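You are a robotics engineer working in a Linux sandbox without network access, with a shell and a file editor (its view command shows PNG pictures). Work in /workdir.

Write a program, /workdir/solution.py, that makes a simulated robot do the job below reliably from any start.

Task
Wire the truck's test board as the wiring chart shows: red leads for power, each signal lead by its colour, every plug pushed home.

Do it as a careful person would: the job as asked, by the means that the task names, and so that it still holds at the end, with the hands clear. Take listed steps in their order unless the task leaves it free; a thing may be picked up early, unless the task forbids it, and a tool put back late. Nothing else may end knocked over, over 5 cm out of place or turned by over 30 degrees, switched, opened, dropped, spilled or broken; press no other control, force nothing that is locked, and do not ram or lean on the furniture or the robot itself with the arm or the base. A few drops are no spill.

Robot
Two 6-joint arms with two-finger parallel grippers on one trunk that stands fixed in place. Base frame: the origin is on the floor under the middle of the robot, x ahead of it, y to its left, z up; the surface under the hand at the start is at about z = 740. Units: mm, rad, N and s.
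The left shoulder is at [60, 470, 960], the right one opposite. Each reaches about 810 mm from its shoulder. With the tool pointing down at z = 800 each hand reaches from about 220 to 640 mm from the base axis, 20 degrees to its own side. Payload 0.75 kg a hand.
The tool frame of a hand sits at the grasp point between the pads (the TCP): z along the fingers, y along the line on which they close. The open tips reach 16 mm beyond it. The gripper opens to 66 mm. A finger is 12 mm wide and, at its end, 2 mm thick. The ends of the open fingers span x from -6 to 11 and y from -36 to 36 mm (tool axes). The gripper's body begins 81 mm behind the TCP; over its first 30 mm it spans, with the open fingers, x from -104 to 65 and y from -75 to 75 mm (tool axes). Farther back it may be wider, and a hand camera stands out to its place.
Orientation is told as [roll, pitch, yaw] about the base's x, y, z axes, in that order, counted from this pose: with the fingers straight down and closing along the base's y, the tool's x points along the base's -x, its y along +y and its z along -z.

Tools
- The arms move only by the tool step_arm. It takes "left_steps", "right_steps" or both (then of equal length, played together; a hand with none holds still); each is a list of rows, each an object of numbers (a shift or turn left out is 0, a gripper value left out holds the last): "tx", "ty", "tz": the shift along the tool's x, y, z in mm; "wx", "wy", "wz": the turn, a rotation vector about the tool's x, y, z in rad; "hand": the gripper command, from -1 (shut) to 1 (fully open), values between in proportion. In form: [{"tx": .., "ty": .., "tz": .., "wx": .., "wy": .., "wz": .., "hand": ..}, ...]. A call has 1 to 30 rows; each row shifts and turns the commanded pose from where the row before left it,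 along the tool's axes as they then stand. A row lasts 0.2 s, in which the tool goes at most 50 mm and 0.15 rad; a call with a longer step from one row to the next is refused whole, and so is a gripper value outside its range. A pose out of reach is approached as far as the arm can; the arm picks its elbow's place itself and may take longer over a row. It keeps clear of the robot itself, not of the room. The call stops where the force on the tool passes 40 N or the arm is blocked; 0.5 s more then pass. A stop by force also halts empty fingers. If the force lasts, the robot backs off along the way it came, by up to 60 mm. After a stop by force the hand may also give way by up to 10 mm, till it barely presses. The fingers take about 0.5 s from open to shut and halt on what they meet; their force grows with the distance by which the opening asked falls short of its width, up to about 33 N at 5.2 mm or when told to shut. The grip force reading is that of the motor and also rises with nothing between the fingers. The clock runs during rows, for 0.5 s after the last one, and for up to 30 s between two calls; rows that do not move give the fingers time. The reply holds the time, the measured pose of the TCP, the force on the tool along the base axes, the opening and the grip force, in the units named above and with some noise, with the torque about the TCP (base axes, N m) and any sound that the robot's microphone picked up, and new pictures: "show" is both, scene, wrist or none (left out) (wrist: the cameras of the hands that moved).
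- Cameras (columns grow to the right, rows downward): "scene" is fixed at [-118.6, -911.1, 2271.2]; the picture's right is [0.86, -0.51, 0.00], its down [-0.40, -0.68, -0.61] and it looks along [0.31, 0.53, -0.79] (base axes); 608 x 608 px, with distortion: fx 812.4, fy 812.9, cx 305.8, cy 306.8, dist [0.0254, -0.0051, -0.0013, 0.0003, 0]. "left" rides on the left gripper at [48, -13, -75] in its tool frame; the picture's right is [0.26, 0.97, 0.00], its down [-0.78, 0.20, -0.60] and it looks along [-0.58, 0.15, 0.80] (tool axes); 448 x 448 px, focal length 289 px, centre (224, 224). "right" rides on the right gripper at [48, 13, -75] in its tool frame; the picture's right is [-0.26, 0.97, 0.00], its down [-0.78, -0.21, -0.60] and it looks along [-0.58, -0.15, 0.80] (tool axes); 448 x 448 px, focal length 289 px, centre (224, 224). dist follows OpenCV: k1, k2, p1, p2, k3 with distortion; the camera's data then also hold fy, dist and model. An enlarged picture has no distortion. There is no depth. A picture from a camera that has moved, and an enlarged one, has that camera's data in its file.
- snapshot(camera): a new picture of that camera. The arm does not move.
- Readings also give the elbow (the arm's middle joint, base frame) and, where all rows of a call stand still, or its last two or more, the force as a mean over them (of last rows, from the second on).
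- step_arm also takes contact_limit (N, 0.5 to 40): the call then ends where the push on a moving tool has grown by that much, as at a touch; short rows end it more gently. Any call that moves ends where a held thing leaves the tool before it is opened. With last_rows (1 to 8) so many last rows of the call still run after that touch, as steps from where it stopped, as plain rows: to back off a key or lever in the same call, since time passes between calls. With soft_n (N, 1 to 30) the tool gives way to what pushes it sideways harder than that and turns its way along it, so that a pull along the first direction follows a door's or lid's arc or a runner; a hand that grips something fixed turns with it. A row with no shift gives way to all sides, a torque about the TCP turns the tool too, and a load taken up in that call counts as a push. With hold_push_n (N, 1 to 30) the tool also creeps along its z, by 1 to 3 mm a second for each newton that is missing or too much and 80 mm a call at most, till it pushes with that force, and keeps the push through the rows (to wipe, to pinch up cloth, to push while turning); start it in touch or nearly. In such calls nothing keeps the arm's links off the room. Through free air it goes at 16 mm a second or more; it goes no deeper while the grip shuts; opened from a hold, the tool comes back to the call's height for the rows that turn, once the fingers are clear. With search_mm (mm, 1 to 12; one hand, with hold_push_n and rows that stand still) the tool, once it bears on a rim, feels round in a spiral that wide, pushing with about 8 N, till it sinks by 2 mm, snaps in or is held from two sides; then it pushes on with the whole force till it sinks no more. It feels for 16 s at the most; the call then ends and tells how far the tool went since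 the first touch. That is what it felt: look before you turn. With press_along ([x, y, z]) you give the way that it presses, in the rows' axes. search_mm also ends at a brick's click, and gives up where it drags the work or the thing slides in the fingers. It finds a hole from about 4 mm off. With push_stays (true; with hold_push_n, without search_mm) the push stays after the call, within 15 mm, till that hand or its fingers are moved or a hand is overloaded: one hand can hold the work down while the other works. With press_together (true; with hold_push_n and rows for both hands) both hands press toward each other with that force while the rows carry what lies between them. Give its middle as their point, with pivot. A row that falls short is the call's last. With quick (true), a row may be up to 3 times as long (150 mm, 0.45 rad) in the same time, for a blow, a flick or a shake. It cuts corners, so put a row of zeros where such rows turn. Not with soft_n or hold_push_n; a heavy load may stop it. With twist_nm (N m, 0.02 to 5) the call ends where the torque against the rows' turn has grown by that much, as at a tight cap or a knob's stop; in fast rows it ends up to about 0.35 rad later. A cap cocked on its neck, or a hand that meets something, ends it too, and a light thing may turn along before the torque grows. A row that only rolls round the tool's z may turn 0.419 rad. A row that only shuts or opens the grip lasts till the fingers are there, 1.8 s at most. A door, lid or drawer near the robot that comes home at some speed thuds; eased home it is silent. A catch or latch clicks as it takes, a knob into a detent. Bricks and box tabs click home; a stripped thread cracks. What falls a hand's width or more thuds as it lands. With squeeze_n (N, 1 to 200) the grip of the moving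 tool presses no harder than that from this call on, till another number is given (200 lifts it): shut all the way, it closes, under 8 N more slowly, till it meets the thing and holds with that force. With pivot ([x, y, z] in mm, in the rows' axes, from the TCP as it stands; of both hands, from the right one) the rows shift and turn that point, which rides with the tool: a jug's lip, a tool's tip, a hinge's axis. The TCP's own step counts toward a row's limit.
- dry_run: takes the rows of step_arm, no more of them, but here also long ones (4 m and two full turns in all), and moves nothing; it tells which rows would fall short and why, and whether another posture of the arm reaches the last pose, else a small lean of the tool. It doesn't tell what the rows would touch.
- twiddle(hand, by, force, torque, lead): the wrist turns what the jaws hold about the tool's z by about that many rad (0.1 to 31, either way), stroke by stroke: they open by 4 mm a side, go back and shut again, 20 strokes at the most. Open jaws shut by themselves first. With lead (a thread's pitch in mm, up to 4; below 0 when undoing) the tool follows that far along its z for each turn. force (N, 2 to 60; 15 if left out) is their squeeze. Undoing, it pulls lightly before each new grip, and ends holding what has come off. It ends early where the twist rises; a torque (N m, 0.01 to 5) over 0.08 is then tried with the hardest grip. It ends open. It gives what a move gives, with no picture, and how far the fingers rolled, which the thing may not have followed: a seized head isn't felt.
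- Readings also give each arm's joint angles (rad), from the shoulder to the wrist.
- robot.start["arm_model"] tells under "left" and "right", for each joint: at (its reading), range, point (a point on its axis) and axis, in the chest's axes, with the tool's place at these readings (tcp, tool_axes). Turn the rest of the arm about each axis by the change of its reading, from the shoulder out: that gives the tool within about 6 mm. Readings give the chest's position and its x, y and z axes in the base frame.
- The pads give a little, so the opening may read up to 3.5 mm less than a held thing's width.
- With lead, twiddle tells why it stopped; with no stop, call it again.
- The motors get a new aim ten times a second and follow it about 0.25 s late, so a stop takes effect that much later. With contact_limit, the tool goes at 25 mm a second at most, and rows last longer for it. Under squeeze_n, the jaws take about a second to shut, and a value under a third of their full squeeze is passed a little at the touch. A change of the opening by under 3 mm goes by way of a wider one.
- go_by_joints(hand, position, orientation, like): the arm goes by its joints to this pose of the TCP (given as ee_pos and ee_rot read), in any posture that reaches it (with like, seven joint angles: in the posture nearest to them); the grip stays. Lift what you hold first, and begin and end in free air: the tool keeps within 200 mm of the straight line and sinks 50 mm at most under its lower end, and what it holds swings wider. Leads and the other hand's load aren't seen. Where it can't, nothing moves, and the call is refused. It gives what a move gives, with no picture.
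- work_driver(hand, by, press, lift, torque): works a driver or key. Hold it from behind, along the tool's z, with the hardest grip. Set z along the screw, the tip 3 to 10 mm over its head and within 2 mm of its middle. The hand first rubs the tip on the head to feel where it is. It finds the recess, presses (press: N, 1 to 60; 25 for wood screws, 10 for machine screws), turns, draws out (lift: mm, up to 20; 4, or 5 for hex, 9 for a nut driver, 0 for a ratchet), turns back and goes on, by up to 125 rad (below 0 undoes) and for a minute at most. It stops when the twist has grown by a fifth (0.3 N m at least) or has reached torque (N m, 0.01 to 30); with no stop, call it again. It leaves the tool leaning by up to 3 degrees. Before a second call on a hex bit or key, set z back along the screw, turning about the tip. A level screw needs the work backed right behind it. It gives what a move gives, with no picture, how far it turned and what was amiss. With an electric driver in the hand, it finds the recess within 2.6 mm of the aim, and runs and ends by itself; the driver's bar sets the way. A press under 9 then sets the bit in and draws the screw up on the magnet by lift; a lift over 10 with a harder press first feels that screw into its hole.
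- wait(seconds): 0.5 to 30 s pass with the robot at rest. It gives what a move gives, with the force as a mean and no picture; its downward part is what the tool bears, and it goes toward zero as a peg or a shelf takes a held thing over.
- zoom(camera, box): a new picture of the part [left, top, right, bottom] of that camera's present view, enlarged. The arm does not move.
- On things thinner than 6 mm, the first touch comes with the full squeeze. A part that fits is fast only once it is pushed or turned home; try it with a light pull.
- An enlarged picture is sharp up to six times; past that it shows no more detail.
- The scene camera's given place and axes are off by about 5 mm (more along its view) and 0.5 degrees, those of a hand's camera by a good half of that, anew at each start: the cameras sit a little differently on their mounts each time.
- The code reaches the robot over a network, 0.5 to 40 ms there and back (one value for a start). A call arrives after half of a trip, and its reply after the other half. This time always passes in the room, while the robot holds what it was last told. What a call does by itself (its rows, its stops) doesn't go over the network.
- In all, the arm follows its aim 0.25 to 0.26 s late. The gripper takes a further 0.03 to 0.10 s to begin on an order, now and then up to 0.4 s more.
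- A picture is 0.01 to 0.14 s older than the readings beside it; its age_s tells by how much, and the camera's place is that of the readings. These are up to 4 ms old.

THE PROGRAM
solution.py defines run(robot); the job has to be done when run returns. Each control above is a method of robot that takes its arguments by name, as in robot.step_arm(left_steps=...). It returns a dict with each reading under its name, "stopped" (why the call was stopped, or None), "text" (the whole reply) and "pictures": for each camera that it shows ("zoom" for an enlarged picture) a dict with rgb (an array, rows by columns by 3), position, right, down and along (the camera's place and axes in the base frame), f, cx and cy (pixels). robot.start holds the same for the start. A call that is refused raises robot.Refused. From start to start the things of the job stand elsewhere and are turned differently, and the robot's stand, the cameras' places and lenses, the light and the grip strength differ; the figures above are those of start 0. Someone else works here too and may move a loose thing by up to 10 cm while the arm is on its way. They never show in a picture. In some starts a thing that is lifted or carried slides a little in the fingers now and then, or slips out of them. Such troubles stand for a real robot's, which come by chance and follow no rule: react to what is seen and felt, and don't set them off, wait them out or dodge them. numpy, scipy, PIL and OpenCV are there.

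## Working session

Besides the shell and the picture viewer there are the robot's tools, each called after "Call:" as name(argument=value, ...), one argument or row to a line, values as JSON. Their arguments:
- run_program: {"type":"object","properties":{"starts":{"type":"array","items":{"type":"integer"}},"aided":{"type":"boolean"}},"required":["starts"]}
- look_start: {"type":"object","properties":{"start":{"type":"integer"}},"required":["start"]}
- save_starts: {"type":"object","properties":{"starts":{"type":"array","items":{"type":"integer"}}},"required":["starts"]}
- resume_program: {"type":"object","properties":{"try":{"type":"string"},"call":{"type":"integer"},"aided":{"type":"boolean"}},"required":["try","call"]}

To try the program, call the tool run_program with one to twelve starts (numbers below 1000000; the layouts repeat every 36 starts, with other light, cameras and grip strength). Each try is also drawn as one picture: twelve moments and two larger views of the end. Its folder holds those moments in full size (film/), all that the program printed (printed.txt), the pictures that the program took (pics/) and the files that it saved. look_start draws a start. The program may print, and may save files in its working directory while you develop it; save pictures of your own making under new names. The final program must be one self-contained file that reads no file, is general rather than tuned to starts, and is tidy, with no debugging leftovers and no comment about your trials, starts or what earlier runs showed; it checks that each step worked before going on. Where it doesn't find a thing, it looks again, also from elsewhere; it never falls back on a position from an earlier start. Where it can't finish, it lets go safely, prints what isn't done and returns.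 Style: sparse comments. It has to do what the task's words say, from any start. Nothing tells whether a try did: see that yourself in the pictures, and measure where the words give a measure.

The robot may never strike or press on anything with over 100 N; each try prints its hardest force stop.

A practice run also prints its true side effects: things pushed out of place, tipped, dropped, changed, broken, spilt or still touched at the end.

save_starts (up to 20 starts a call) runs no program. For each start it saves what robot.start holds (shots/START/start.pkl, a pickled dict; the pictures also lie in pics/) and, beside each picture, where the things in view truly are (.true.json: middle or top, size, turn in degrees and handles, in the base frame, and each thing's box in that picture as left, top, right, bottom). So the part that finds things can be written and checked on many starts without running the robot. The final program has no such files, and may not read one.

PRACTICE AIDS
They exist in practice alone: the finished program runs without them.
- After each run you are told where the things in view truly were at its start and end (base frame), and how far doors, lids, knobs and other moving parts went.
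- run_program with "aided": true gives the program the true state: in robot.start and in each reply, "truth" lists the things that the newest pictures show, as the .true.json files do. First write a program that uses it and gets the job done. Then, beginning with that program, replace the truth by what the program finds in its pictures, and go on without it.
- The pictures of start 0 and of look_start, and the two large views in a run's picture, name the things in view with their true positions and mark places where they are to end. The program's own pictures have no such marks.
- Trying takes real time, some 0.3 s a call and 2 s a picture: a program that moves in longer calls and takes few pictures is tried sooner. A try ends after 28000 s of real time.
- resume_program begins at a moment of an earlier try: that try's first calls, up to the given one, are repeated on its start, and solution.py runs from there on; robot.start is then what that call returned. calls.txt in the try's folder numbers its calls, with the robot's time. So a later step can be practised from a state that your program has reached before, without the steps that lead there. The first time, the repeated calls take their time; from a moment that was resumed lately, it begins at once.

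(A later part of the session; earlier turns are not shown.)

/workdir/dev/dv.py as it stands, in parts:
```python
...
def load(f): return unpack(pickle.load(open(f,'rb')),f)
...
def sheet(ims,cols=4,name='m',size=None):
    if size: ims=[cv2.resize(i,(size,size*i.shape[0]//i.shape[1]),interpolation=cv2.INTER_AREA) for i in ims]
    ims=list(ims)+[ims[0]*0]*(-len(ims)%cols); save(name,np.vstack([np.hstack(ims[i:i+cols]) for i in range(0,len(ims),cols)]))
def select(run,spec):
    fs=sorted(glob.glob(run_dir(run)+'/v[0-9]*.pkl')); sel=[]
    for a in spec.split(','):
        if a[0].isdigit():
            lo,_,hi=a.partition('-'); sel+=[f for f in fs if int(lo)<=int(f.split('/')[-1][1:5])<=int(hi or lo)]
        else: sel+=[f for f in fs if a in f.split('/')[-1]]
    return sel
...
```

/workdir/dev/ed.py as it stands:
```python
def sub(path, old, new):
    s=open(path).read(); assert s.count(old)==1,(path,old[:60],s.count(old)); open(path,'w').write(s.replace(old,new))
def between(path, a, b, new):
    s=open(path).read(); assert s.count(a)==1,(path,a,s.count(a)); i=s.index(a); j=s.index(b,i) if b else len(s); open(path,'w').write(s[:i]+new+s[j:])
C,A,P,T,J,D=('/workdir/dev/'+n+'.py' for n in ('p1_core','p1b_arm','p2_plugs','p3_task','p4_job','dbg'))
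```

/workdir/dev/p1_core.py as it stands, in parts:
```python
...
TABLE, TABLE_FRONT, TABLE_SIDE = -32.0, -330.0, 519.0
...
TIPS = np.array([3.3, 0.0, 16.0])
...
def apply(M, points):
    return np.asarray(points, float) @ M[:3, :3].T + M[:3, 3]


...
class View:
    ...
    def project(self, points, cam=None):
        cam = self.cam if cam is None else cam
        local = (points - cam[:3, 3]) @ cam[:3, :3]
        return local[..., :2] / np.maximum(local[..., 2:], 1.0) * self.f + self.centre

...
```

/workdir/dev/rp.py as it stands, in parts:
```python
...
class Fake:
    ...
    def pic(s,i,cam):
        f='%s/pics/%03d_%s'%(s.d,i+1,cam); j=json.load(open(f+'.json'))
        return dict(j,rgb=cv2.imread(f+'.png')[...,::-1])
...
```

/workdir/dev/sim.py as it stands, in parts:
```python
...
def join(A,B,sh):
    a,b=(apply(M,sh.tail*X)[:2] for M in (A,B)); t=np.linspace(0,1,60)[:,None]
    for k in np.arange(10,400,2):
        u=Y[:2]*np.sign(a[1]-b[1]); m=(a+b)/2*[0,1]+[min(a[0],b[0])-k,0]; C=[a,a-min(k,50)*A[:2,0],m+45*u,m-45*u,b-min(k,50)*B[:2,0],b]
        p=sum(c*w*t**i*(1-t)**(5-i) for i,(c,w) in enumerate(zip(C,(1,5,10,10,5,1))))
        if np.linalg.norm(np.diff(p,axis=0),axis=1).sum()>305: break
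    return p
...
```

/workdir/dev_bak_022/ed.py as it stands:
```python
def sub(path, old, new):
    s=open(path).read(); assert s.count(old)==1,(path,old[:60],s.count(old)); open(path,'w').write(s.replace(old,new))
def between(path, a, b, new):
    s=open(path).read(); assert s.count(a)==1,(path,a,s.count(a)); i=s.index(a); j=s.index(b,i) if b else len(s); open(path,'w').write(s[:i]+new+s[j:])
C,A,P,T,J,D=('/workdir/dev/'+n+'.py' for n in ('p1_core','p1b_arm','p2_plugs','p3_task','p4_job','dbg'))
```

View /workdir/out/m.png

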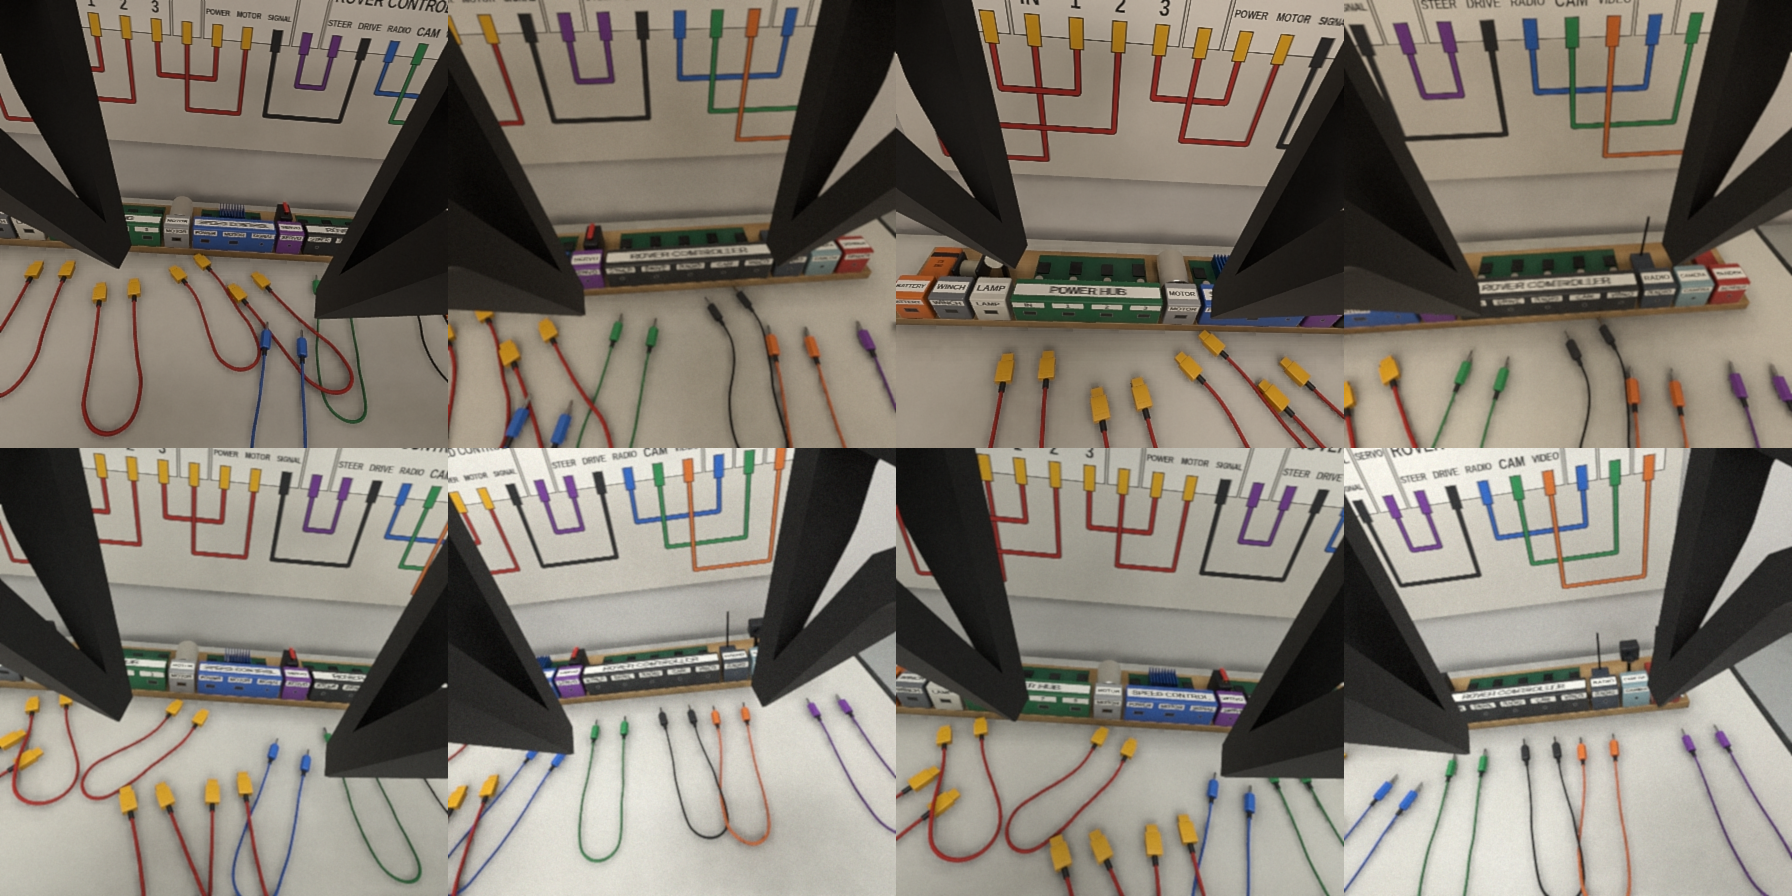

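```bash
cd /workdir/dev; python3 - <<'E'
from ed import *
sub('rp.py',"s.d=d; ","s.d=d; s.fs=[f[:-4] for f in sorted(glob.glob(d+'/pics/*.png'),key=lambda f:int(f.split('/')[-1].split('_')[0])) if '/000_' not in f]; ")
sub('rp.py',"f='%s/pics/%03d_%s'%(s.d,i+1,cam); ","f=s.fs.pop(0); ")
E
python3 rp.py 26:12 26:22 26:23
```

```text
26:12 0 ok 101/119,38/47
26:12 1 ok 190/192,42/44
26:12 2 doubt 36 [ -2.02  -3.84 -13.15  -2.56  -1.23  -4.39] [-5.29 -7.1  -6.56 -2.13 -0.98 -3.75] 0.6056831025615166 71/192,12/39
26:12 3 ok 161/176,38/43
26:22 0 doubt 76 [-79.89 -98.54  11.87  -0.83   1.3    1.84] [-81.03 -93.58   9.13  -1.05   0.8    1.04] 0.5606069416702656 71/122,24/48
26:22 1 doubt 75 [-95.76 -46.79   2.4   -0.11  -0.03  -5.68] [-92.5  -69.37   2.17   1.66   0.25  -3.56] 0.6282533193699045 62/113,24/43
26:22 2 doubt 78 [ -79.49 -103.4     6.34   -0.23    0.6     2.14] [-79.86 -95.68   7.19  -0.83   0.63   1.5 ] 0.5723422154703678 115/189,16/40
26:23 0 ok 106/129,36/48
26:23 1 ok 182/182,40/40
26:23 2 doubt 35 [-2.2  -1.58  4.97 -0.46  2.54 -1.83] [-1.86 -2.13  3.95 -0.35  2.45 -1.73] 0.5984551156882616 107/208,24/46
26:23 3 ok 182/202,44/51
```

View /workdir/out/m.png

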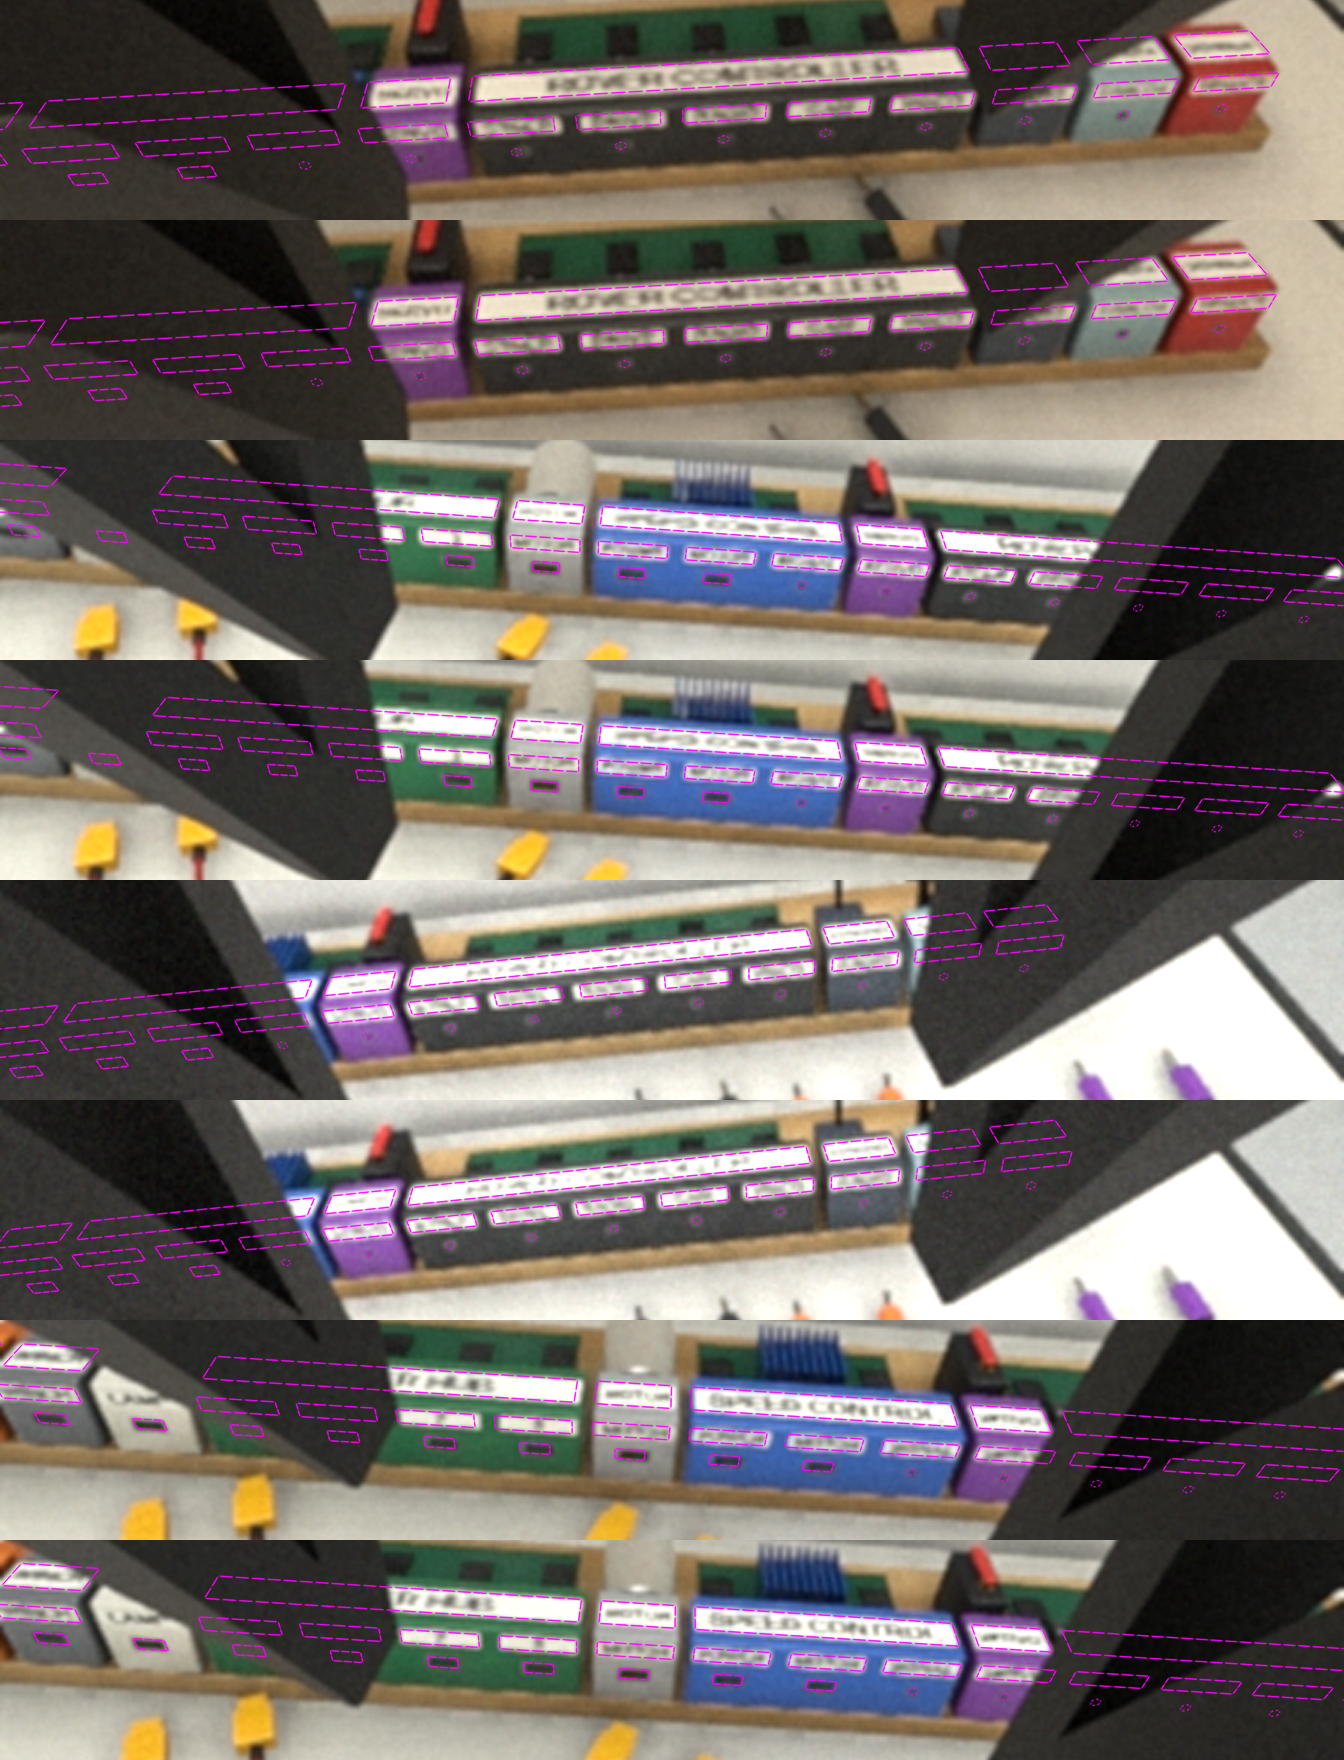

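```bash
cd /workdir/dev; cat > w10.py <<'E'
from dv import *
import re
def blur(f):
    g=cv2.imread(f).astype(np.float32).mean(2); g=(g/255)**2.2
    gx,gy=cv2.Sobel(g,cv2.CV_32F,1,0)/8,cv2.Sobel(g,cv2.CV_32F,0,1)/8; m=np.hypot(gx,gy)
    k=np.ones((11,11)); s=cv2.blur(g,(3,3)); c=cv2.dilate(s,k)-cv2.erode(s,k)
    ridge=(m==cv2.dilate(m,np.ones((1,5))))&(c>0.6*np.percentile(g,90))&(m>0.1*c)
    r=np.median(m[ridge]/c[ridge]); return (0.4/r)
for run in ('022','026'):
  for d in sorted(glob.glob('/workdir/runs/%s_start*'%run),key=lambda d:int(d.split('start')[1])):
    t=open(d+'/notes.txt').read()
    print(d[-11:],'%.2f %.2f'%(blur(d+'/pics/001_zoom.png'),blur(d+'/pics/002_zoom.png')),' %.2f %.2f'%(blur(d+'/pics/000_left.png'),blur(d+'/pics/000_right.png')),'failed',collections.Counter(re.findall(r'sight failed (\d+)',t)).most_common(), 'of',t.count('sight'))
E
python3 w10.py
```

```text
/022_start0 0.98 0.82  0.93 0.82 failed [('288', 10)] of 147
/022_start1 0.85 0.92  0.89 0.93 failed [('288', 8)] of 148
/022_start2 0.97 0.93  0.94 0.90 failed [('288', 9), ('680', 1)] of 247
/022_start3 1.01 0.98  0.99 0.97 failed [('288', 6), ('680', 1)] of 176
/022_start4 1.01 0.93  1.01 0.95 failed [('288', 14), ('680', 6), ('529', 4)] of 214
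/022_start5 1.05 0.95  0.98 0.90 failed [('680', 75), ('288', 62)] of 296
/022_start6 0.90 0.93  0.85 1.02 failed [('288', 6)] of 185
/022_start7 0.87 0.79  0.86 0.79 failed [('288', 13)] of 229
/022_start8 0.99 0.98  0.97 0.95 failed [('288', 15), ('680', 12)] of 251
/022_start9 0.96 0.93  0.96 0.92 failed [('288', 13)] of 204
022_start10 1.06 0.90  0.98 0.88 failed [('288', 20)] of 254
022_start11 0.86 0.91  0.95 0.89 failed [('288', 10), ('680', 2)] of 232
026_start12 0.83 1.24  0.87 1.16 failed [('288', 3)] of 9
026_start13 0.92 0.76  0.88 0.78 failed [('288', 14), ('680', 1)] of 255
026_start14 0.88 0.80  0.94 0.78 failed [('288', 10)] of 206
026_start15 1.00 1.03  1.02 1.03 failed [('288', 11), ('529', 7)] of 173
026_start16 0.89 0.85  0.92 0.87 failed [('288', 10)] of 183
026_start17 0.85 0.79  0.90 0.81 failed [('288', 3), ('529', 1)] of 159
026_start18 0.82 0.79  0.97 0.85 failed [('288', 11)] of 207
026_start19 0.84 0.89  0.82 0.86 failed [('288', 3)] of 157
026_start20 0.88 1.16  0.85 1.18 failed [('288', 3)] of 9
026_start21 1.14 0.83  1.18 0.83 failed [('529', 36), ('680', 22), ('288', 13)] of 267
026_start22 1.03 1.21  1.12 1.20 failed [('288', 5), ('577', 1)] of 7
026_start23 0.92 1.22  0.87 1.12 failed [('288', 3)] of 9
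```

```bash
cd /workdir/dev; python3 n.py 26:21; python3 n.py 26:21 full | grep "sight failed" | awk '{print $5,$6,$7}' | sort | tr '\n' ';' | cut -c1-1800
```

```text
== 026_start21
39 v5 yel3 | 81 v12 yel0 | 117 v19 S:yel* | 158 v23 yel2 | 193 v30 yel4 --0 !BAD GRIP 0.0x2 | 218 v36 yel4 | 256 v43 S:yel* | 295 v47 S:gre | 334 v51 bla10 | 370 v58 bla13 ok2 | 423 v67 S:yel* | 460 v70 yel1 --0 !BAD GRIP 0.0x2 | 484 v76 yel1 --0 !GONE | 496 v79 yel1 --0 !GONE | 509 v82 S:yel | 549 v86 yel1 | 587 v93 yel5 | 624 v100 S:yel | 656 v103 S:yel | 689 v106 S:blu | 735 v110 yel6 | 771 v117 yel8 | 811 v124 yel7 | 849 v131 yel9 | 895 v138 S:ora | 934 v141 blu14 | 966 v148 blu17 | 998 v155 S:gre* -- !BAD PINCH 0.0 | 1020 v159 S:gre* -- !BAD PINCH 0.0 | 1043 v163 S:gre* -- !FORCE !BAD PINCH 8.4 | 1063 v167 S:gre* -- !BAD PINCH 0.0 | 1086 v171 S:ora | 1117 v174 S:pur | 1149 v178 ora19 | 1183 v185 ora16 | 1218 v192 S:pur* -- !BAD PINCH 0.0 | 1236 v195 S:pur* -- !BAD PINCH 0.0 | 1255 v198 pur11 | 1292 v205 pur12 | 1329 v212 S:gre* | 1364 v216 S:gre* -- !BAD PINCH 0.0 | 1382 v219 gre18 --0 !NOHOLEx9 !HEARD pop !FORCE | 1512 v242 gre18 | 1547 v248 EMPTY 17 | 1547 v248 CREPT 18 True | 1550 v249 CREPT 14 True | 1558 v251 pus14 --1 | 1578 v253 pus18 --1 !FORCE | 1612 v260 gre15 !NOHOLEx3 | 1660 v269 blu17 --6 !NOHOLEx9 | 1797 v294 blu17 !NOHOLE | 1854 v305 pus18 --1
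288.0 0/0,0/0 ;288.0 0/0,0/0 ;288.0 0/0,0/0 ;288.0 0/0,0/0 ;288.0 10/18,6/10 ;288.0 13/17,0/2 ;288.0 4/5,1/2 ;288.0 41/72,6/16 ;288.0 5/26,0/0 ;288.0 6/11,2/6 ;288.0 72/95,2/8 ;288.0 81/160,18/48 ;288.0 84/100,3/10 ;529.0 102/175,18/39 ;529.0 36/56,8/16 ;529.0 37/56,7/16 ;529.0 37/56,8/16 ;529.0 37/56,8/16 ;529.0 38/56,7/16 ;529.0 58/105,12/24 ;529.0 62/103,9/20 ;529.0 69/122,14/24 ;529.0 69/132,9/29 ;529.0 72/131,11/28 ;529.0 74/135,9/28 ;529.0 82/172,16/32 ;529.0 84/149,19/36 ;529.0 86/133,10/26 ;529.0 86/152,10/31 ;529.0 88/159,19/36 ;529.0 88/181,20/40 ;529.0 90/150,15/31 ;529.0 90/150,16/32 ;529.0 90/151,16/30 ;529.0 90/153,15/34 ;529.0 90/156,19/36 ;529.0 91/175,17/36 ;529.0 92/153,16/36 ;529.0 93/154,16/36 ;529.0 93/177,21/38 ;529.0 94/154,15/34 ;529.0 94/178,20/38 ;529.0 94/179,14/44 ;529.0 95/176,18/40 ;529.0 95/181,13/36 ;529.0 96/178,17/42 ;529.0 97/150,16/34 ;529.0 98/154,17/34 ;529.0 98/178,13/36 ;680.0 10/10,2/2 nohole;680.0 11/12,3/4 nohole;680.0 11/12,3/4 nohole;680.0 11/14,2/3 nohole;680.0 12/15,2/4 nohole;680.0 12/15,2/4 nohole;680.0 13/13,4/4 nohole;680.0 13/13,4/4 nohole;680.0 13/16,3/5 nohole;680.0 14/14,4/4 nohole;680.0 14/17,2/4 nohole;680.0 15/15,3/3 nohole;680.0 15/18,2/4 nohole;680.0 16/16,6/6 nohole;680.0 5/5,4/4 nohole;680.0 6/6,4/4 nohole;680.0 6/6,4/4 nohole;680.0 6/6,4/4 nohole;680.0 6/6,4/4 nohole;680.0 7/7,4/4 nohole;680.0 8/14,3/8 ;680.0 9/11,2/4 nohole;
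```

```bash
cd /workdir/dev; for s in 13 14 15 16 17 18 19; do python3 n.py 26:$s; done
```

```text
== 026_start13
25 v5 S:yel* -- !BAD PINCH 0.0 | 49 v9 S:yel -- !BAD PINCH 0.0 | 75 v13 S:yel* -- !BAD PINCH 0.0 | 101 v17 S:yel* -- !BAD PINCH 0.0 | 124 v20 S:yel* | 160 v24 yel5 | 195 v31 yel1 | 232 v38 yel2 | 267 v45 yel4 | 303 v52 yel7 ok2 | 354 v61 yel9 | 392 v68 yel3 | 432 v75 yel0 | 465 v82 S:pur | 504 v86 S:blu | 541 v90 pur11 | 575 v97 pur12 | 613 v104 S:bla | 647 v108 gre18 | 684 v115 gre15 | 718 v122 bla13 | 755 v129 bla10 | 786 v136 S:blu | 821 v140 ora19 | 853 v147 ora16 | 886 v154 blu14 !FORCE !BAD GRIP 13.3 | 925 v162 blu17 | 963 v169 S:yel* | 1000 v173 S:yel* | 1030 v176 S:yel* | 1060 v179 yel8 | 1097 v186 movyellow --0 | 1127 v191 movyellow --0 | 1154 v196 unpyellow --0 !HEARD pop | 1204 v208 S:yel* | 1236 v211 S:yel* | 1268 v214 S:yel* | 1300 v217 yel8 | 1332 v224 movyellow --0 | 1361 v229 movyellow --0 | 1388 v234 unpyellow --0 !HEARD pop | 1438 v246 S:yel* | 1468 v249 S:yel | 1499 v252 S:yel* | 1534 v255 yel8 --5 !NOHOLE | 1654 v273 S:yel* | 1688 v276 yel8 | 1723 v283 movyellow --0 | 1752 v288 movyellow --0 | 1779 v293 unpyellow --0 !HEARD pop | 1828 v305 S:yel* | 1859 v308 S:yel* | 1892 v311 S:yel*
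== 026_start14
26 v5 S:yel* | 59 v8 yel2 --0 !ODD | 90 v14 yel3 | 123 v21 yel0 | 161 v28 S:blu | 203 v32 yel9 --0 !FORCE | 225 v37 yel9 | 265 v44 yel7 | 304 v51 yel8 | 342 v58 yel6 | 376 v65 yel5 | 409 v72 unpyellow --0 !HEARD pop | 452 v82 S:yel | 486 v85 S:yel* | 516 v88 S:yel* | 548 v91 yel5 --1 !FORCE !ODD | 590 v99 yel2 | 628 v106 yel4 | 662 v113 S:yel* | 696 v117 S:yel* -- !FORCE !BAD PINCH 5.4 | 716 v120 yel1 | 752 v127 yel5 | 788 v134 S:pur | 827 v138 S:gre | 865 v142 pur12 | 900 v149 pur11 | 940 v156 S:blu | 973 v160 S:ora | 1007 v164 S:bla* | 1038 v167 bla10 !BAD GRIP 0.0 | 1077 v175 bla13 --6 | 1180 v192 bla13 | 1220 v199 S:blu* | 1252 v202 blu17 | 1289 v209 blu14 | 1323 v216 S:ora | 1354 v219 S:ora | 1384 v222 S:gre | 1413 v225 ora16 | 1447 v232 ora19 | 1486 v239 S:gre* -- !BAD PINCH 0.0 | 1505 v242 gre18 | 1540 v249 gre15
== 026_start15
42 v5 S:yel* | 73 v8 yel4 | 107 v15 yel2 | 144 v22 yel3 | 179 v29 S:yel* | 209 v32 S:yel* | 239 v35 yel0 | 272 v42 S:yel* | 303 v45 yel9 | 342 v52 yel7 | 375 v59 yel6 | 407 v66 yel8 | 447 v73 S:pur -- !FORCE !BAD PINCH 3.0 | 472 v77 S:pur | 508 v81 ora19 | 542 v88 ora16 | 578 v95 S:bla | 613 v98 blu17 | 647 v105 blu14 | 679 v112 S:yel* | 711 v115 yel1 | 745 v122 yel5 | 777 v129 S:gre* | 814 v133 gre15 | 847 v140 gre18 | 881 v147 S:pur* | 914 v150 pur12 | 950 v157 pur11 | 983 v164 S:bla* -- !BAD PINCH 0.0 | 1005 v168 S:bla* -- !BAD PINCH 0.0 | 1028 v172 S:bla* -- !BAD PINCH 0.0 | 1052 v176 S:bla* -- !BAD PINCH 0.0 | 1076 v180 S:bla -- !BAD PINCH 0.0 | 1097 v184 S:bla* | 1136 v188 bla13 | 1165 v195 bla10
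== 026_start16
25 v5 yel9 | 64 v12 yel7 | 98 v19 S:yel* | 132 v22 yel3 | 167 v29 yel0 | 203 v36 S:yel* | 233 v39 yel8 | 271 v46 yel6 | 303 v53 S:yel* | 342 v57 yel4 | 375 v64 yel2 | 412 v71 S:yel* | 447 v75 yel5 | 478 v82 yel1 | 511 v89 S:pur | 552 v93 S:ora* | 584 v96 S:ora* -- !BAD PINCH 0.0 | 605 v99 ora16 | 641 v106 ora19 | 677 v113 S:gre | 712 v117 S:blu | 744 v120 pur12 | 775 v127 pur11 | 812 v134 S:gre | 843 v137 S:bla | 880 v141 blu17 | 914 v148 blu14 | 948 v155 bla13 | 982 v162 bla10 ok2 | 1029 v171 S:gre* -- !BAD PINCH 0.0 | 1049 v174 S:gre* -- !BAD PINCH 0.0 | 1067 v177 S:gre* -- !BAD PINCH 0.0 | 1088 v181 S:gre* -- !BAD PINCH 0.0 | 1110 v185 S:gre* -- !BAD PINCH 0.0 | 1131 v189 S:gre* -- !BAD PINCH 0.0 | 1152 v193 S:gre* -- !BAD PINCH 0.0 | 1172 v196 S:gre* -- !FORCE !BAD PINCH 0.0 | 1189 v199 S:gre* -- !GONE | 1199 v202 S:gre* | 1232 v206 gre15 | 1264 v213 gre18
== 026_start17
25 v5 S:blu | 69 v9 yel8 ok2 | 116 v18 yel6 | 150 v25 yel7 | 190 v32 yel9 | 231 v39 blu17 | 265 v46 blu14 | 297 v53 S:yel* | 334 v56 yel4 | 366 v63 yel2 | 401 v70 yel0 | 437 v77 yel3 | 474 v84 yel5 | 506 v91 yel1 ok2 | 552 v100 S:pur | 592 v104 ora16 | 625 v111 ora19 | 660 v118 S:bla | 693 v122 S:gre !FORCE | 724 v126 S:gre | 760 v130 pur12 | 791 v137 pur11 | 824 v144 S:gre* -- !BAD PINCH 0.0 | 844 v147 S:bla* | 875 v150 S:bla* -- !BAD PINCH 0.0 | 896 v153 S:bla* | 925 v156 bla10 | 962 v163 bla13 | 994 v170 S:gre* | 1029 v174 S:gre* | 1057 v177 S:gre* | 1086 v180 S:gre* | 1116 v183 gre15 | 1150 v190 gre18
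== 026_start18
25 v5 S:yel* | 61 v8 S:yel* | 96 v11 yel1 | 132 v18 yel5 | 167 v25 yel2 ok2 | 216 v34 yel4 | 252 v41 S:yel* | 293 v45 S:yel* | 331 v49 yel0 | 368 v56 yel3 | 408 v63 S:blu !FORCE | 448 v67 yel8 | 487 v74 yel6 | 522 v81 S:yel* | 560 v85 yel7 | 592 v92 yel9 | 630 v99 S:pur | 661 v102 S:gre | 695 v105 S:bla* | 728 v109 bla13 | 761 v116 S:blu | 796 v119 bla10 | 828 v126 S:pur | 865 v130 pur11 | 901 v137 pur12 | 936 v144 ora19 | 967 v151 ora16 | 1001 v158 S:blu* | 1033 v161 S:blu* | 1066 v164 S:blu | 1096 v167 S:blu* | 1125 v170 S:gre* | 1161 v174 gre15 | 1193 v181 unpgreen --0 !HEARD pop | 1242 v193 S:gre* -- !BAD PINCH 0.0 | 1263 v196 S:gre -- !BAD PINCH 0.0 | 1282 v199 S:gre* -- !BAD PINCH 0.0 | 1302 v202 S:gre* | 1334 v205 gre15 | 1367 v212 gre18 | 1398 v219 S:blu* | 1427 v222 S:blu* | 1457 v225 S:blu -- !BAD PINCH 0.0 | 1477 v228 S:blu* | 1509 v231 S:blu* !REACH | 1538 v234 blu14 | 1571 v241 blu17
== 026_start19
26 v5 S:blu | 61 v8 yel8 | 101 v15 yel6 | 134 v22 S:yel* | 169 v26 yel5 | 204 v33 yel1 | 239 v40 yel3 | 274 v47 yel0 | 310 v54 S:pur | 345 v58 ora19 | 377 v65 ora16 | 413 v72 S:yel* | 449 v76 S:gre* | 483 v79 gre15 | 515 v86 gre18 | 547 v93 S:yel* | 601 v97 yel2 | 635 v104 yel4 | 669 v111 S:pur* -- !BAD PINCH 0.0 | 692 v114 S:pur* -- !BAD PINCH 0.0 | 712 v117 yel7 | 747 v124 S:blu | 788 v128 yel9 | 824 v135 S:pur* | 859 v138 S:pur* -- !BAD PINCH 0.0 | 883 v141 pur11 | 921 v148 pur12 | 954 v155 S:bla* | 987 v158 bla10 | 1023 v165 bla13 | 1055 v172 S:blu* | 1090 v176 blu17 | 1121 v183 blu14
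```

```bash
cd /workdir/dev; cat > w11.py <<'E'
import sys,glob,re
for d in sorted(glob.glob('/workdir/runs/%s_start*'%sys.argv[1])):
    L=open(d+'/notes.txt').read().split('\n'); out=[]
    for i,l in enumerate(L):
        if 'PLAN shift' in l: w=l.split(); col=w[4][:3]; st=re.search(r"\('(\w)\w+', (\d+)\)",l); hs=[]
        if ' height ' in l: hs.append(l.split()[3])
        if ' down ' in l and 'height' in L[i-1]+L[i-2]: dn=[float(x) for x in re.findall(r'-?\d+\.?\d*',l.split('down')[1])]
        m=re.search(r'(pinched|BAD PINCH) ([-\d.]+)',l)
        if m: out.append('%s %s%s h%.1f F%.0f n%d w%s%s'%(col,st.group(1),st.group(2),dn[2],dn[5],len(hs),m.group(2),'!' if 'BAD' in l else ''))
        m=re.search(r'laid ([-\d.]+)',l)
        if m: out[-1]+='>'+m.group(1)
    if out: print(d[-7:],' | '.join(out))
E
python3 w11.py 026
```

```text
start13 yel l154 h-0.7 F2 n2 w0.0! | yel l154 h-2.1 F1 n4 w0.0! | yel l154 h-1.5 F0 n3 w0.0! | yel l164 h-1.5 F1 n3 w0.0! | yel l164 h-2.5 F2 n3 w3.2>2.2 | pur r154 h-0.5 F12 n3 w1.0>0.3 | blu r154 h2.4 F16 n3 w1.0>0.9 | bla r154 h-0.7 F2 n2 w1.5>1.0 | blu r154 h-1.2 F1 n3 w0.3>0.3 | yel l154 h-0.2 F17 n3 w2.4>2.4 | yel l154 h-0.4 F6 n3 w2.4>2.4 | yel l154 h-0.3 F6 n3 w2.4>2.4 | yel l154 h0.2 F8 n3 w2.2>2.2 | yel r154 h0.8 F6 n2 w2.0>2.0 | yel r174 h-0.5 F5 n2 w2.0>2.0 | yel l154 h-0.0 F4 n2 w2.4>2.4 | yel l134 h-0.8 F8 n3 w2.0>2.0 | yel r154 h1.4 F10 n3 w2.4>2.4 | yel l154 h-1.0 F5 n3 w2.6>2.4 | yel r154 h1.1 F10 n3 w2.2>2.2 | yel l154 h-0.7 F5 n3 w2.2>2.2 | yel l164 h0.1 F5 n2 w2.0>2.0
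start14 yel l154 h-1.6 F7 n3 w1.9>1.9 | blu r154 h-0.3 F5 n3 w1.6>1.4 | yel l154 h0.0 F5 n2 w1.9>1.9 | yel l154 h-0.2 F4 n2 w1.9>1.9 | yel l144 h-0.2 F8 n3 w2.2>2.2 | yel l154 h2.3 F18 n2 w3.0>3.0 | yel l154 h1.0 F9 n2 w5.4! | pur r154 h-0.1 F6 n2 w0.5>0.3 | gre r154 h-1.6 F1 n3 w1.9>1.9 | blu r194 h4.3 F15 n2 w0.8>0.8 | ora r154 h-0.3 F5 n2 w0.5>0.5 | bla r154 h2.8 F11 n2 w1.6>1.1 | blu r154 h-0.3 F13 n3 w0.8>0.8 | ora r144 h-0.5 F12 n3 w0.5>0.5 | ora r154 h-0.4 F14 n3 w0.5>0.5 | gre r154 h1.8 F13 n2 w1.6>1.6 | gre r154 h2.3 F11 n2 w0.0!
start15 yel l154 h1.5 F12 n2 w2.2>2.2 | yel l154 h-0.0 F10 n3 w2.2>2.2 | yel l154 h0.3 F9 n3 w2.2>2.2 | yel l154 h0.1 F8 n3 w2.6>2.6 | pur r194 h4.2 F26 n2 w3.0! | pur r194 h4.4 F31 n2 w0.7>0.4 | bla r154 h0.4 F5 n2 w0.7>0.7 | yel l154 h1.4 F9 n2 w2.6>2.6 | gre r154 h-0.8 F2 n3 w1.1>0.7 | pur r184 h0.8 F7 n2 w0.7>0.7 | bla r154 h2.8 F20 n2 w0.0! | bla r164 h3.2 F10 n2 w0.0! | bla r144 h3.1 F18 n2 w0.0! | bla r174 h2.8 F23 n2 w0.0! | bla r174 h3.8 F25 n2 w0.0! | bla r184 h3.4 F18 n2 w0.7>0.4
start16 yel l154 h-1.7 F2 n3 w2.9>2.9 | yel l154 h0.2 F8 n2 w2.6>2.6 | yel l184 h-0.4 F11 n3 w2.9>2.6 | yel l154 h0.1 F5 n2 w2.9>2.9 | pur r154 h-1.0 F5 n3 w1.0>0.6 | ora r164 h-0.7 F6 n3 w0.6>0.6 | ora r154 h-1.2 F4 n3 w0.0! | gre r154 h-0.7 F6 n3 w0.6>0.6 | blu r154 h-1.0 F2 n3 w0.6>0.6 | gre r154 h1.0 F24 n3 w0.6>0.6 | bla r154 h0.2 F11 n3 w1.0>1.0 | gre r154 h1.5 F24 n3 w0.0! | gre r164 h0.8 F18 n3 w0.0! | gre r134 h0.3 F16 n3 w0.0! | gre r124 h-0.6 F9 n3 w0.0! | gre r154 h0.2 F12 n3 w0.0! | gre r144 h-0.5 F9 n3 w0.0! | gre r134 h-0.8 F4 n3 w0.0! | gre r184 h-1.5 F6 n3 w0.0! | gre r214 h-1.2 F1 n3 w1.3>1.3
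start17 blu r154 h-0.8 F5 n3 w1.4>1.0 | yel l144 h0.9 F11 n3 w2.8>2.4 | pur r154 h-1.0 F3 n3 w0.7>0.7 | bla r194 h-1.1 F1 n3 w1.0>1.0 | gre r154 h-1.2 F1 n3 w1.8>0.0 | gre r154 h0.4 F10 n4 w1.0>1.0 | gre r134 h-0.4 F8 n3 w0.0! | bla r154 h0.3 F10 n4 w1.0>1.0 | bla r164 h-2.0 F1 n4 w0.0! | bla r154 h-0.8 F1 n2 w0.7>0.7 | gre r124 h0.0 F11 n3 w0.7>0.7 | gre r174 h-0.9 F1 n2 w1.0>1.0 | gre r174 h-1.0 F5 n3 w1.0>1.0 | gre r164 h-1.6 F1 n4 w0.3>0.3
start18 yel l154 h1.6 F22 n3 w3.1>3.1 | yel l154 h0.5 F12 n3 w2.7>2.7 | yel l144 h0.9 F6 n3 w2.5>2.5 | yel l154 h3.8 F13 n2 w2.7>2.7 | blu r154 h-1.1 F1 n3 w1.9>0.0 | yel l154 h0.7 F8 n2 w2.9>2.7 | pur r154 h2.2 F14 n2 w1.9>1.9 | gre r154 h0.1 F11 n3 w1.5>1.3 | bla r154 h1.1 F12 n2 w1.5>1.5 | blu r74 h1.0 F11 n3 w1.7>1.7 | pur r154 h3.0 F24 n3 w2.1>1.9 | blu r74 h1.3 F13 n4 w1.1>1.1 | blu r154 h0.8 F16 n3 w1.7>1.5 | blu r154 h-0.6 F10 n4 w1.3>1.3 | blu r154 h-0.6 F7 n2 w1.3>1.3 | gre r184 h-0.3 F6 n3 w1.1>1.1 | gre r154 h0.1 F12 n3 w0.0! | gre r164 h0.2 F6 n2 w0.0! | gre r144 h0.1 F11 n3 w0.0! | gre r194 h-0.5 F6 n3 w1.1>1.1 | blu r164 h0.0 F9 n3 w1.3>1.3 | blu r124 h1.4 F16 n3 w1.5>1.5 | blu r154 h1.2 F11 n3 w0.0! | blu r114 h0.2 F10 n3 w0.4>0.4 | blu r154 h7.3 F2 n1 w1.3>1.3
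start19 blu l154 h1.1 F12 n3 w0.8>0.8 | yel l154 h0.4 F9 n2 w2.8>2.8 | pur r184 h1.6 F12 n2 w1.1>0.8 | yel l154 h-0.7 F5 n3 w3.1>2.8 | gre r144 h1.0 F14 n3 w1.4>1.1 | yel l124 h5.3 F13 n5 w2.5>2.2 | pur r164 h-0.4 F8 n3 w0.0! | pur r124 h-0.8 F4 n3 w0.0! | blu r184 h-0.1 F4 n2 w0.8>0.8 | pur r204 h0.1 F8 n3 w1.1>1.1 | pur r154 h-0.2 F4 n2 w0.0! | bla r154 h-0.6 F7 n3 w2.0>1.4 | blu r184 h-0.4 F6 n2 w1.7>1.4
start21 yel l154 h1.5 F15 n3 w2.7>2.7 | yel l124 h3.0 F18 n2 w2.7>2.7 | gre r144 h-0.4 F7 n3 w1.1>1.1 | yel l154 h-1.2 F13 n3 w1.9>1.9 | yel l154 h-1.2 F2 n3 w3.0>2.7 | yel l174 h1.4 F10 n2 w2.7>2.7 | yel l124 h2.7 F15 n3 w3.0>2.7 | blu r154 h-0.9 F5 n2 w0.8>0.8 | ora r134 h1.8 F26 n3 w1.5>1.1 | gre r154 h2.3 F14 n2 w0.0! | gre r174 h1.8 F17 n3 w0.0! | gre r114 h0.2 F20 n3 w8.4! | gre r154 h1.8 F24 n3 w0.0! | ora r154 h1.8 F29 n3 w1.1>1.1 | pur r144 h0.9 F5 n2 w1.5>1.5 | pur r154 h0.4 F6 n2 w0.0! | pur r144 h-0.2 F5 n2 w0.0! | gre r114 h-0.1 F17 n3 w0.8>0.8 | gre r154 h-1.1 F4 n3 w0.0!
```

```bash
cd /workdir/dev; cat cm.py; python3 cm.py 026:16 168 206 0.55
```

```text
import sys,glob,cv2,numpy as np
run=sys.argv[1].replace(':','_start'); lo,hi=int(sys.argv[2]),int(sys.argv[3]); sc=float(sys.argv[4]) if len(sys.argv)>4 else 0.75
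fs=[f for f in sorted(glob.glob(f'/workdir/runs/{run}/c0*.jpg')) if lo<=int(f[-8:-4])<=hi]
ims=[cv2.resize(cv2.imread(f),None,fx=sc,fy=sc,interpolation=cv2.INTER_AREA) for f in fs]
cols=2 if sc<=0.8 else 1
while len(ims)%cols: ims.append(ims[0]*0)
cv2.imwrite('/workdir/out/m.png',np.vstack([np.hstack(ims[i:i+cols]) for i in range(0,len(ims),cols)]))
print([f[-8:-4] for f in fs])
['0171', '0174', '0177', '0181', '0185', '0189', '0193', '0196', '0199', '0202', '0206']
```

View /workdir/out/m.png

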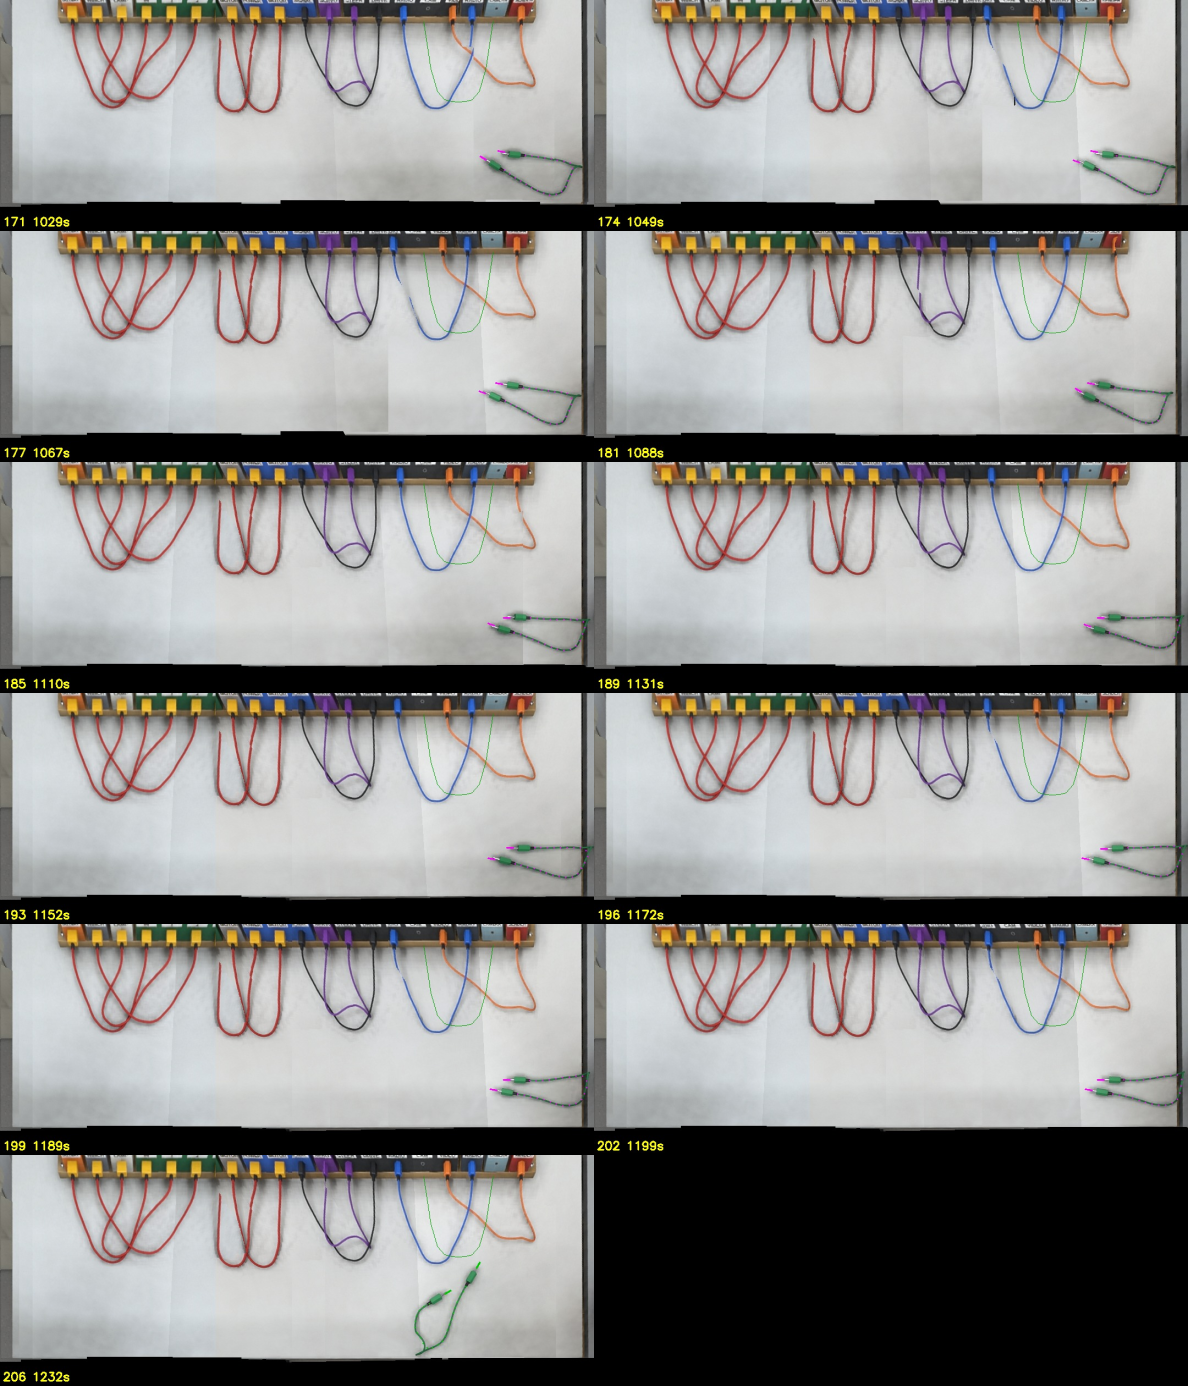

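```bash
cd /workdir/dev; cat > w12.py <<'E'
from dv import *
ims=[]
for run,spec in zip(sys.argv[1::2],sys.argv[2::2]):
  for f in select(run,spec):
    if 'cable' not in f: continue
    v=load(f); im=np.clip(v.rgb*1.2,0,255).astype(np.uint8)
    for p in v.project(np.c_[v.path[::5],np.full(62,TABLE+2)]).astype(int).tolist(): cv2.circle(im,p,1,(255,0,255),-1)
    t=apply(v.tool,TIPS); cv2.drawMarker(im,v.project(np.r_[t[:2],TABLE+2]).astype(int).tolist(),(255,255,0),0,10)
    im=np.ascontiguousarray(im[::-1,::-1]); cv2.putText(im,run+' '+f[-14:-10],(3,14),0,.55,(255,255,0),1); ims.append(im)
sheet(ims[:20],5,size=360)
E
python3 w12.py 26:16 171-203 26:15 164-186 26:13 5-18
```

```text
(no output)
```

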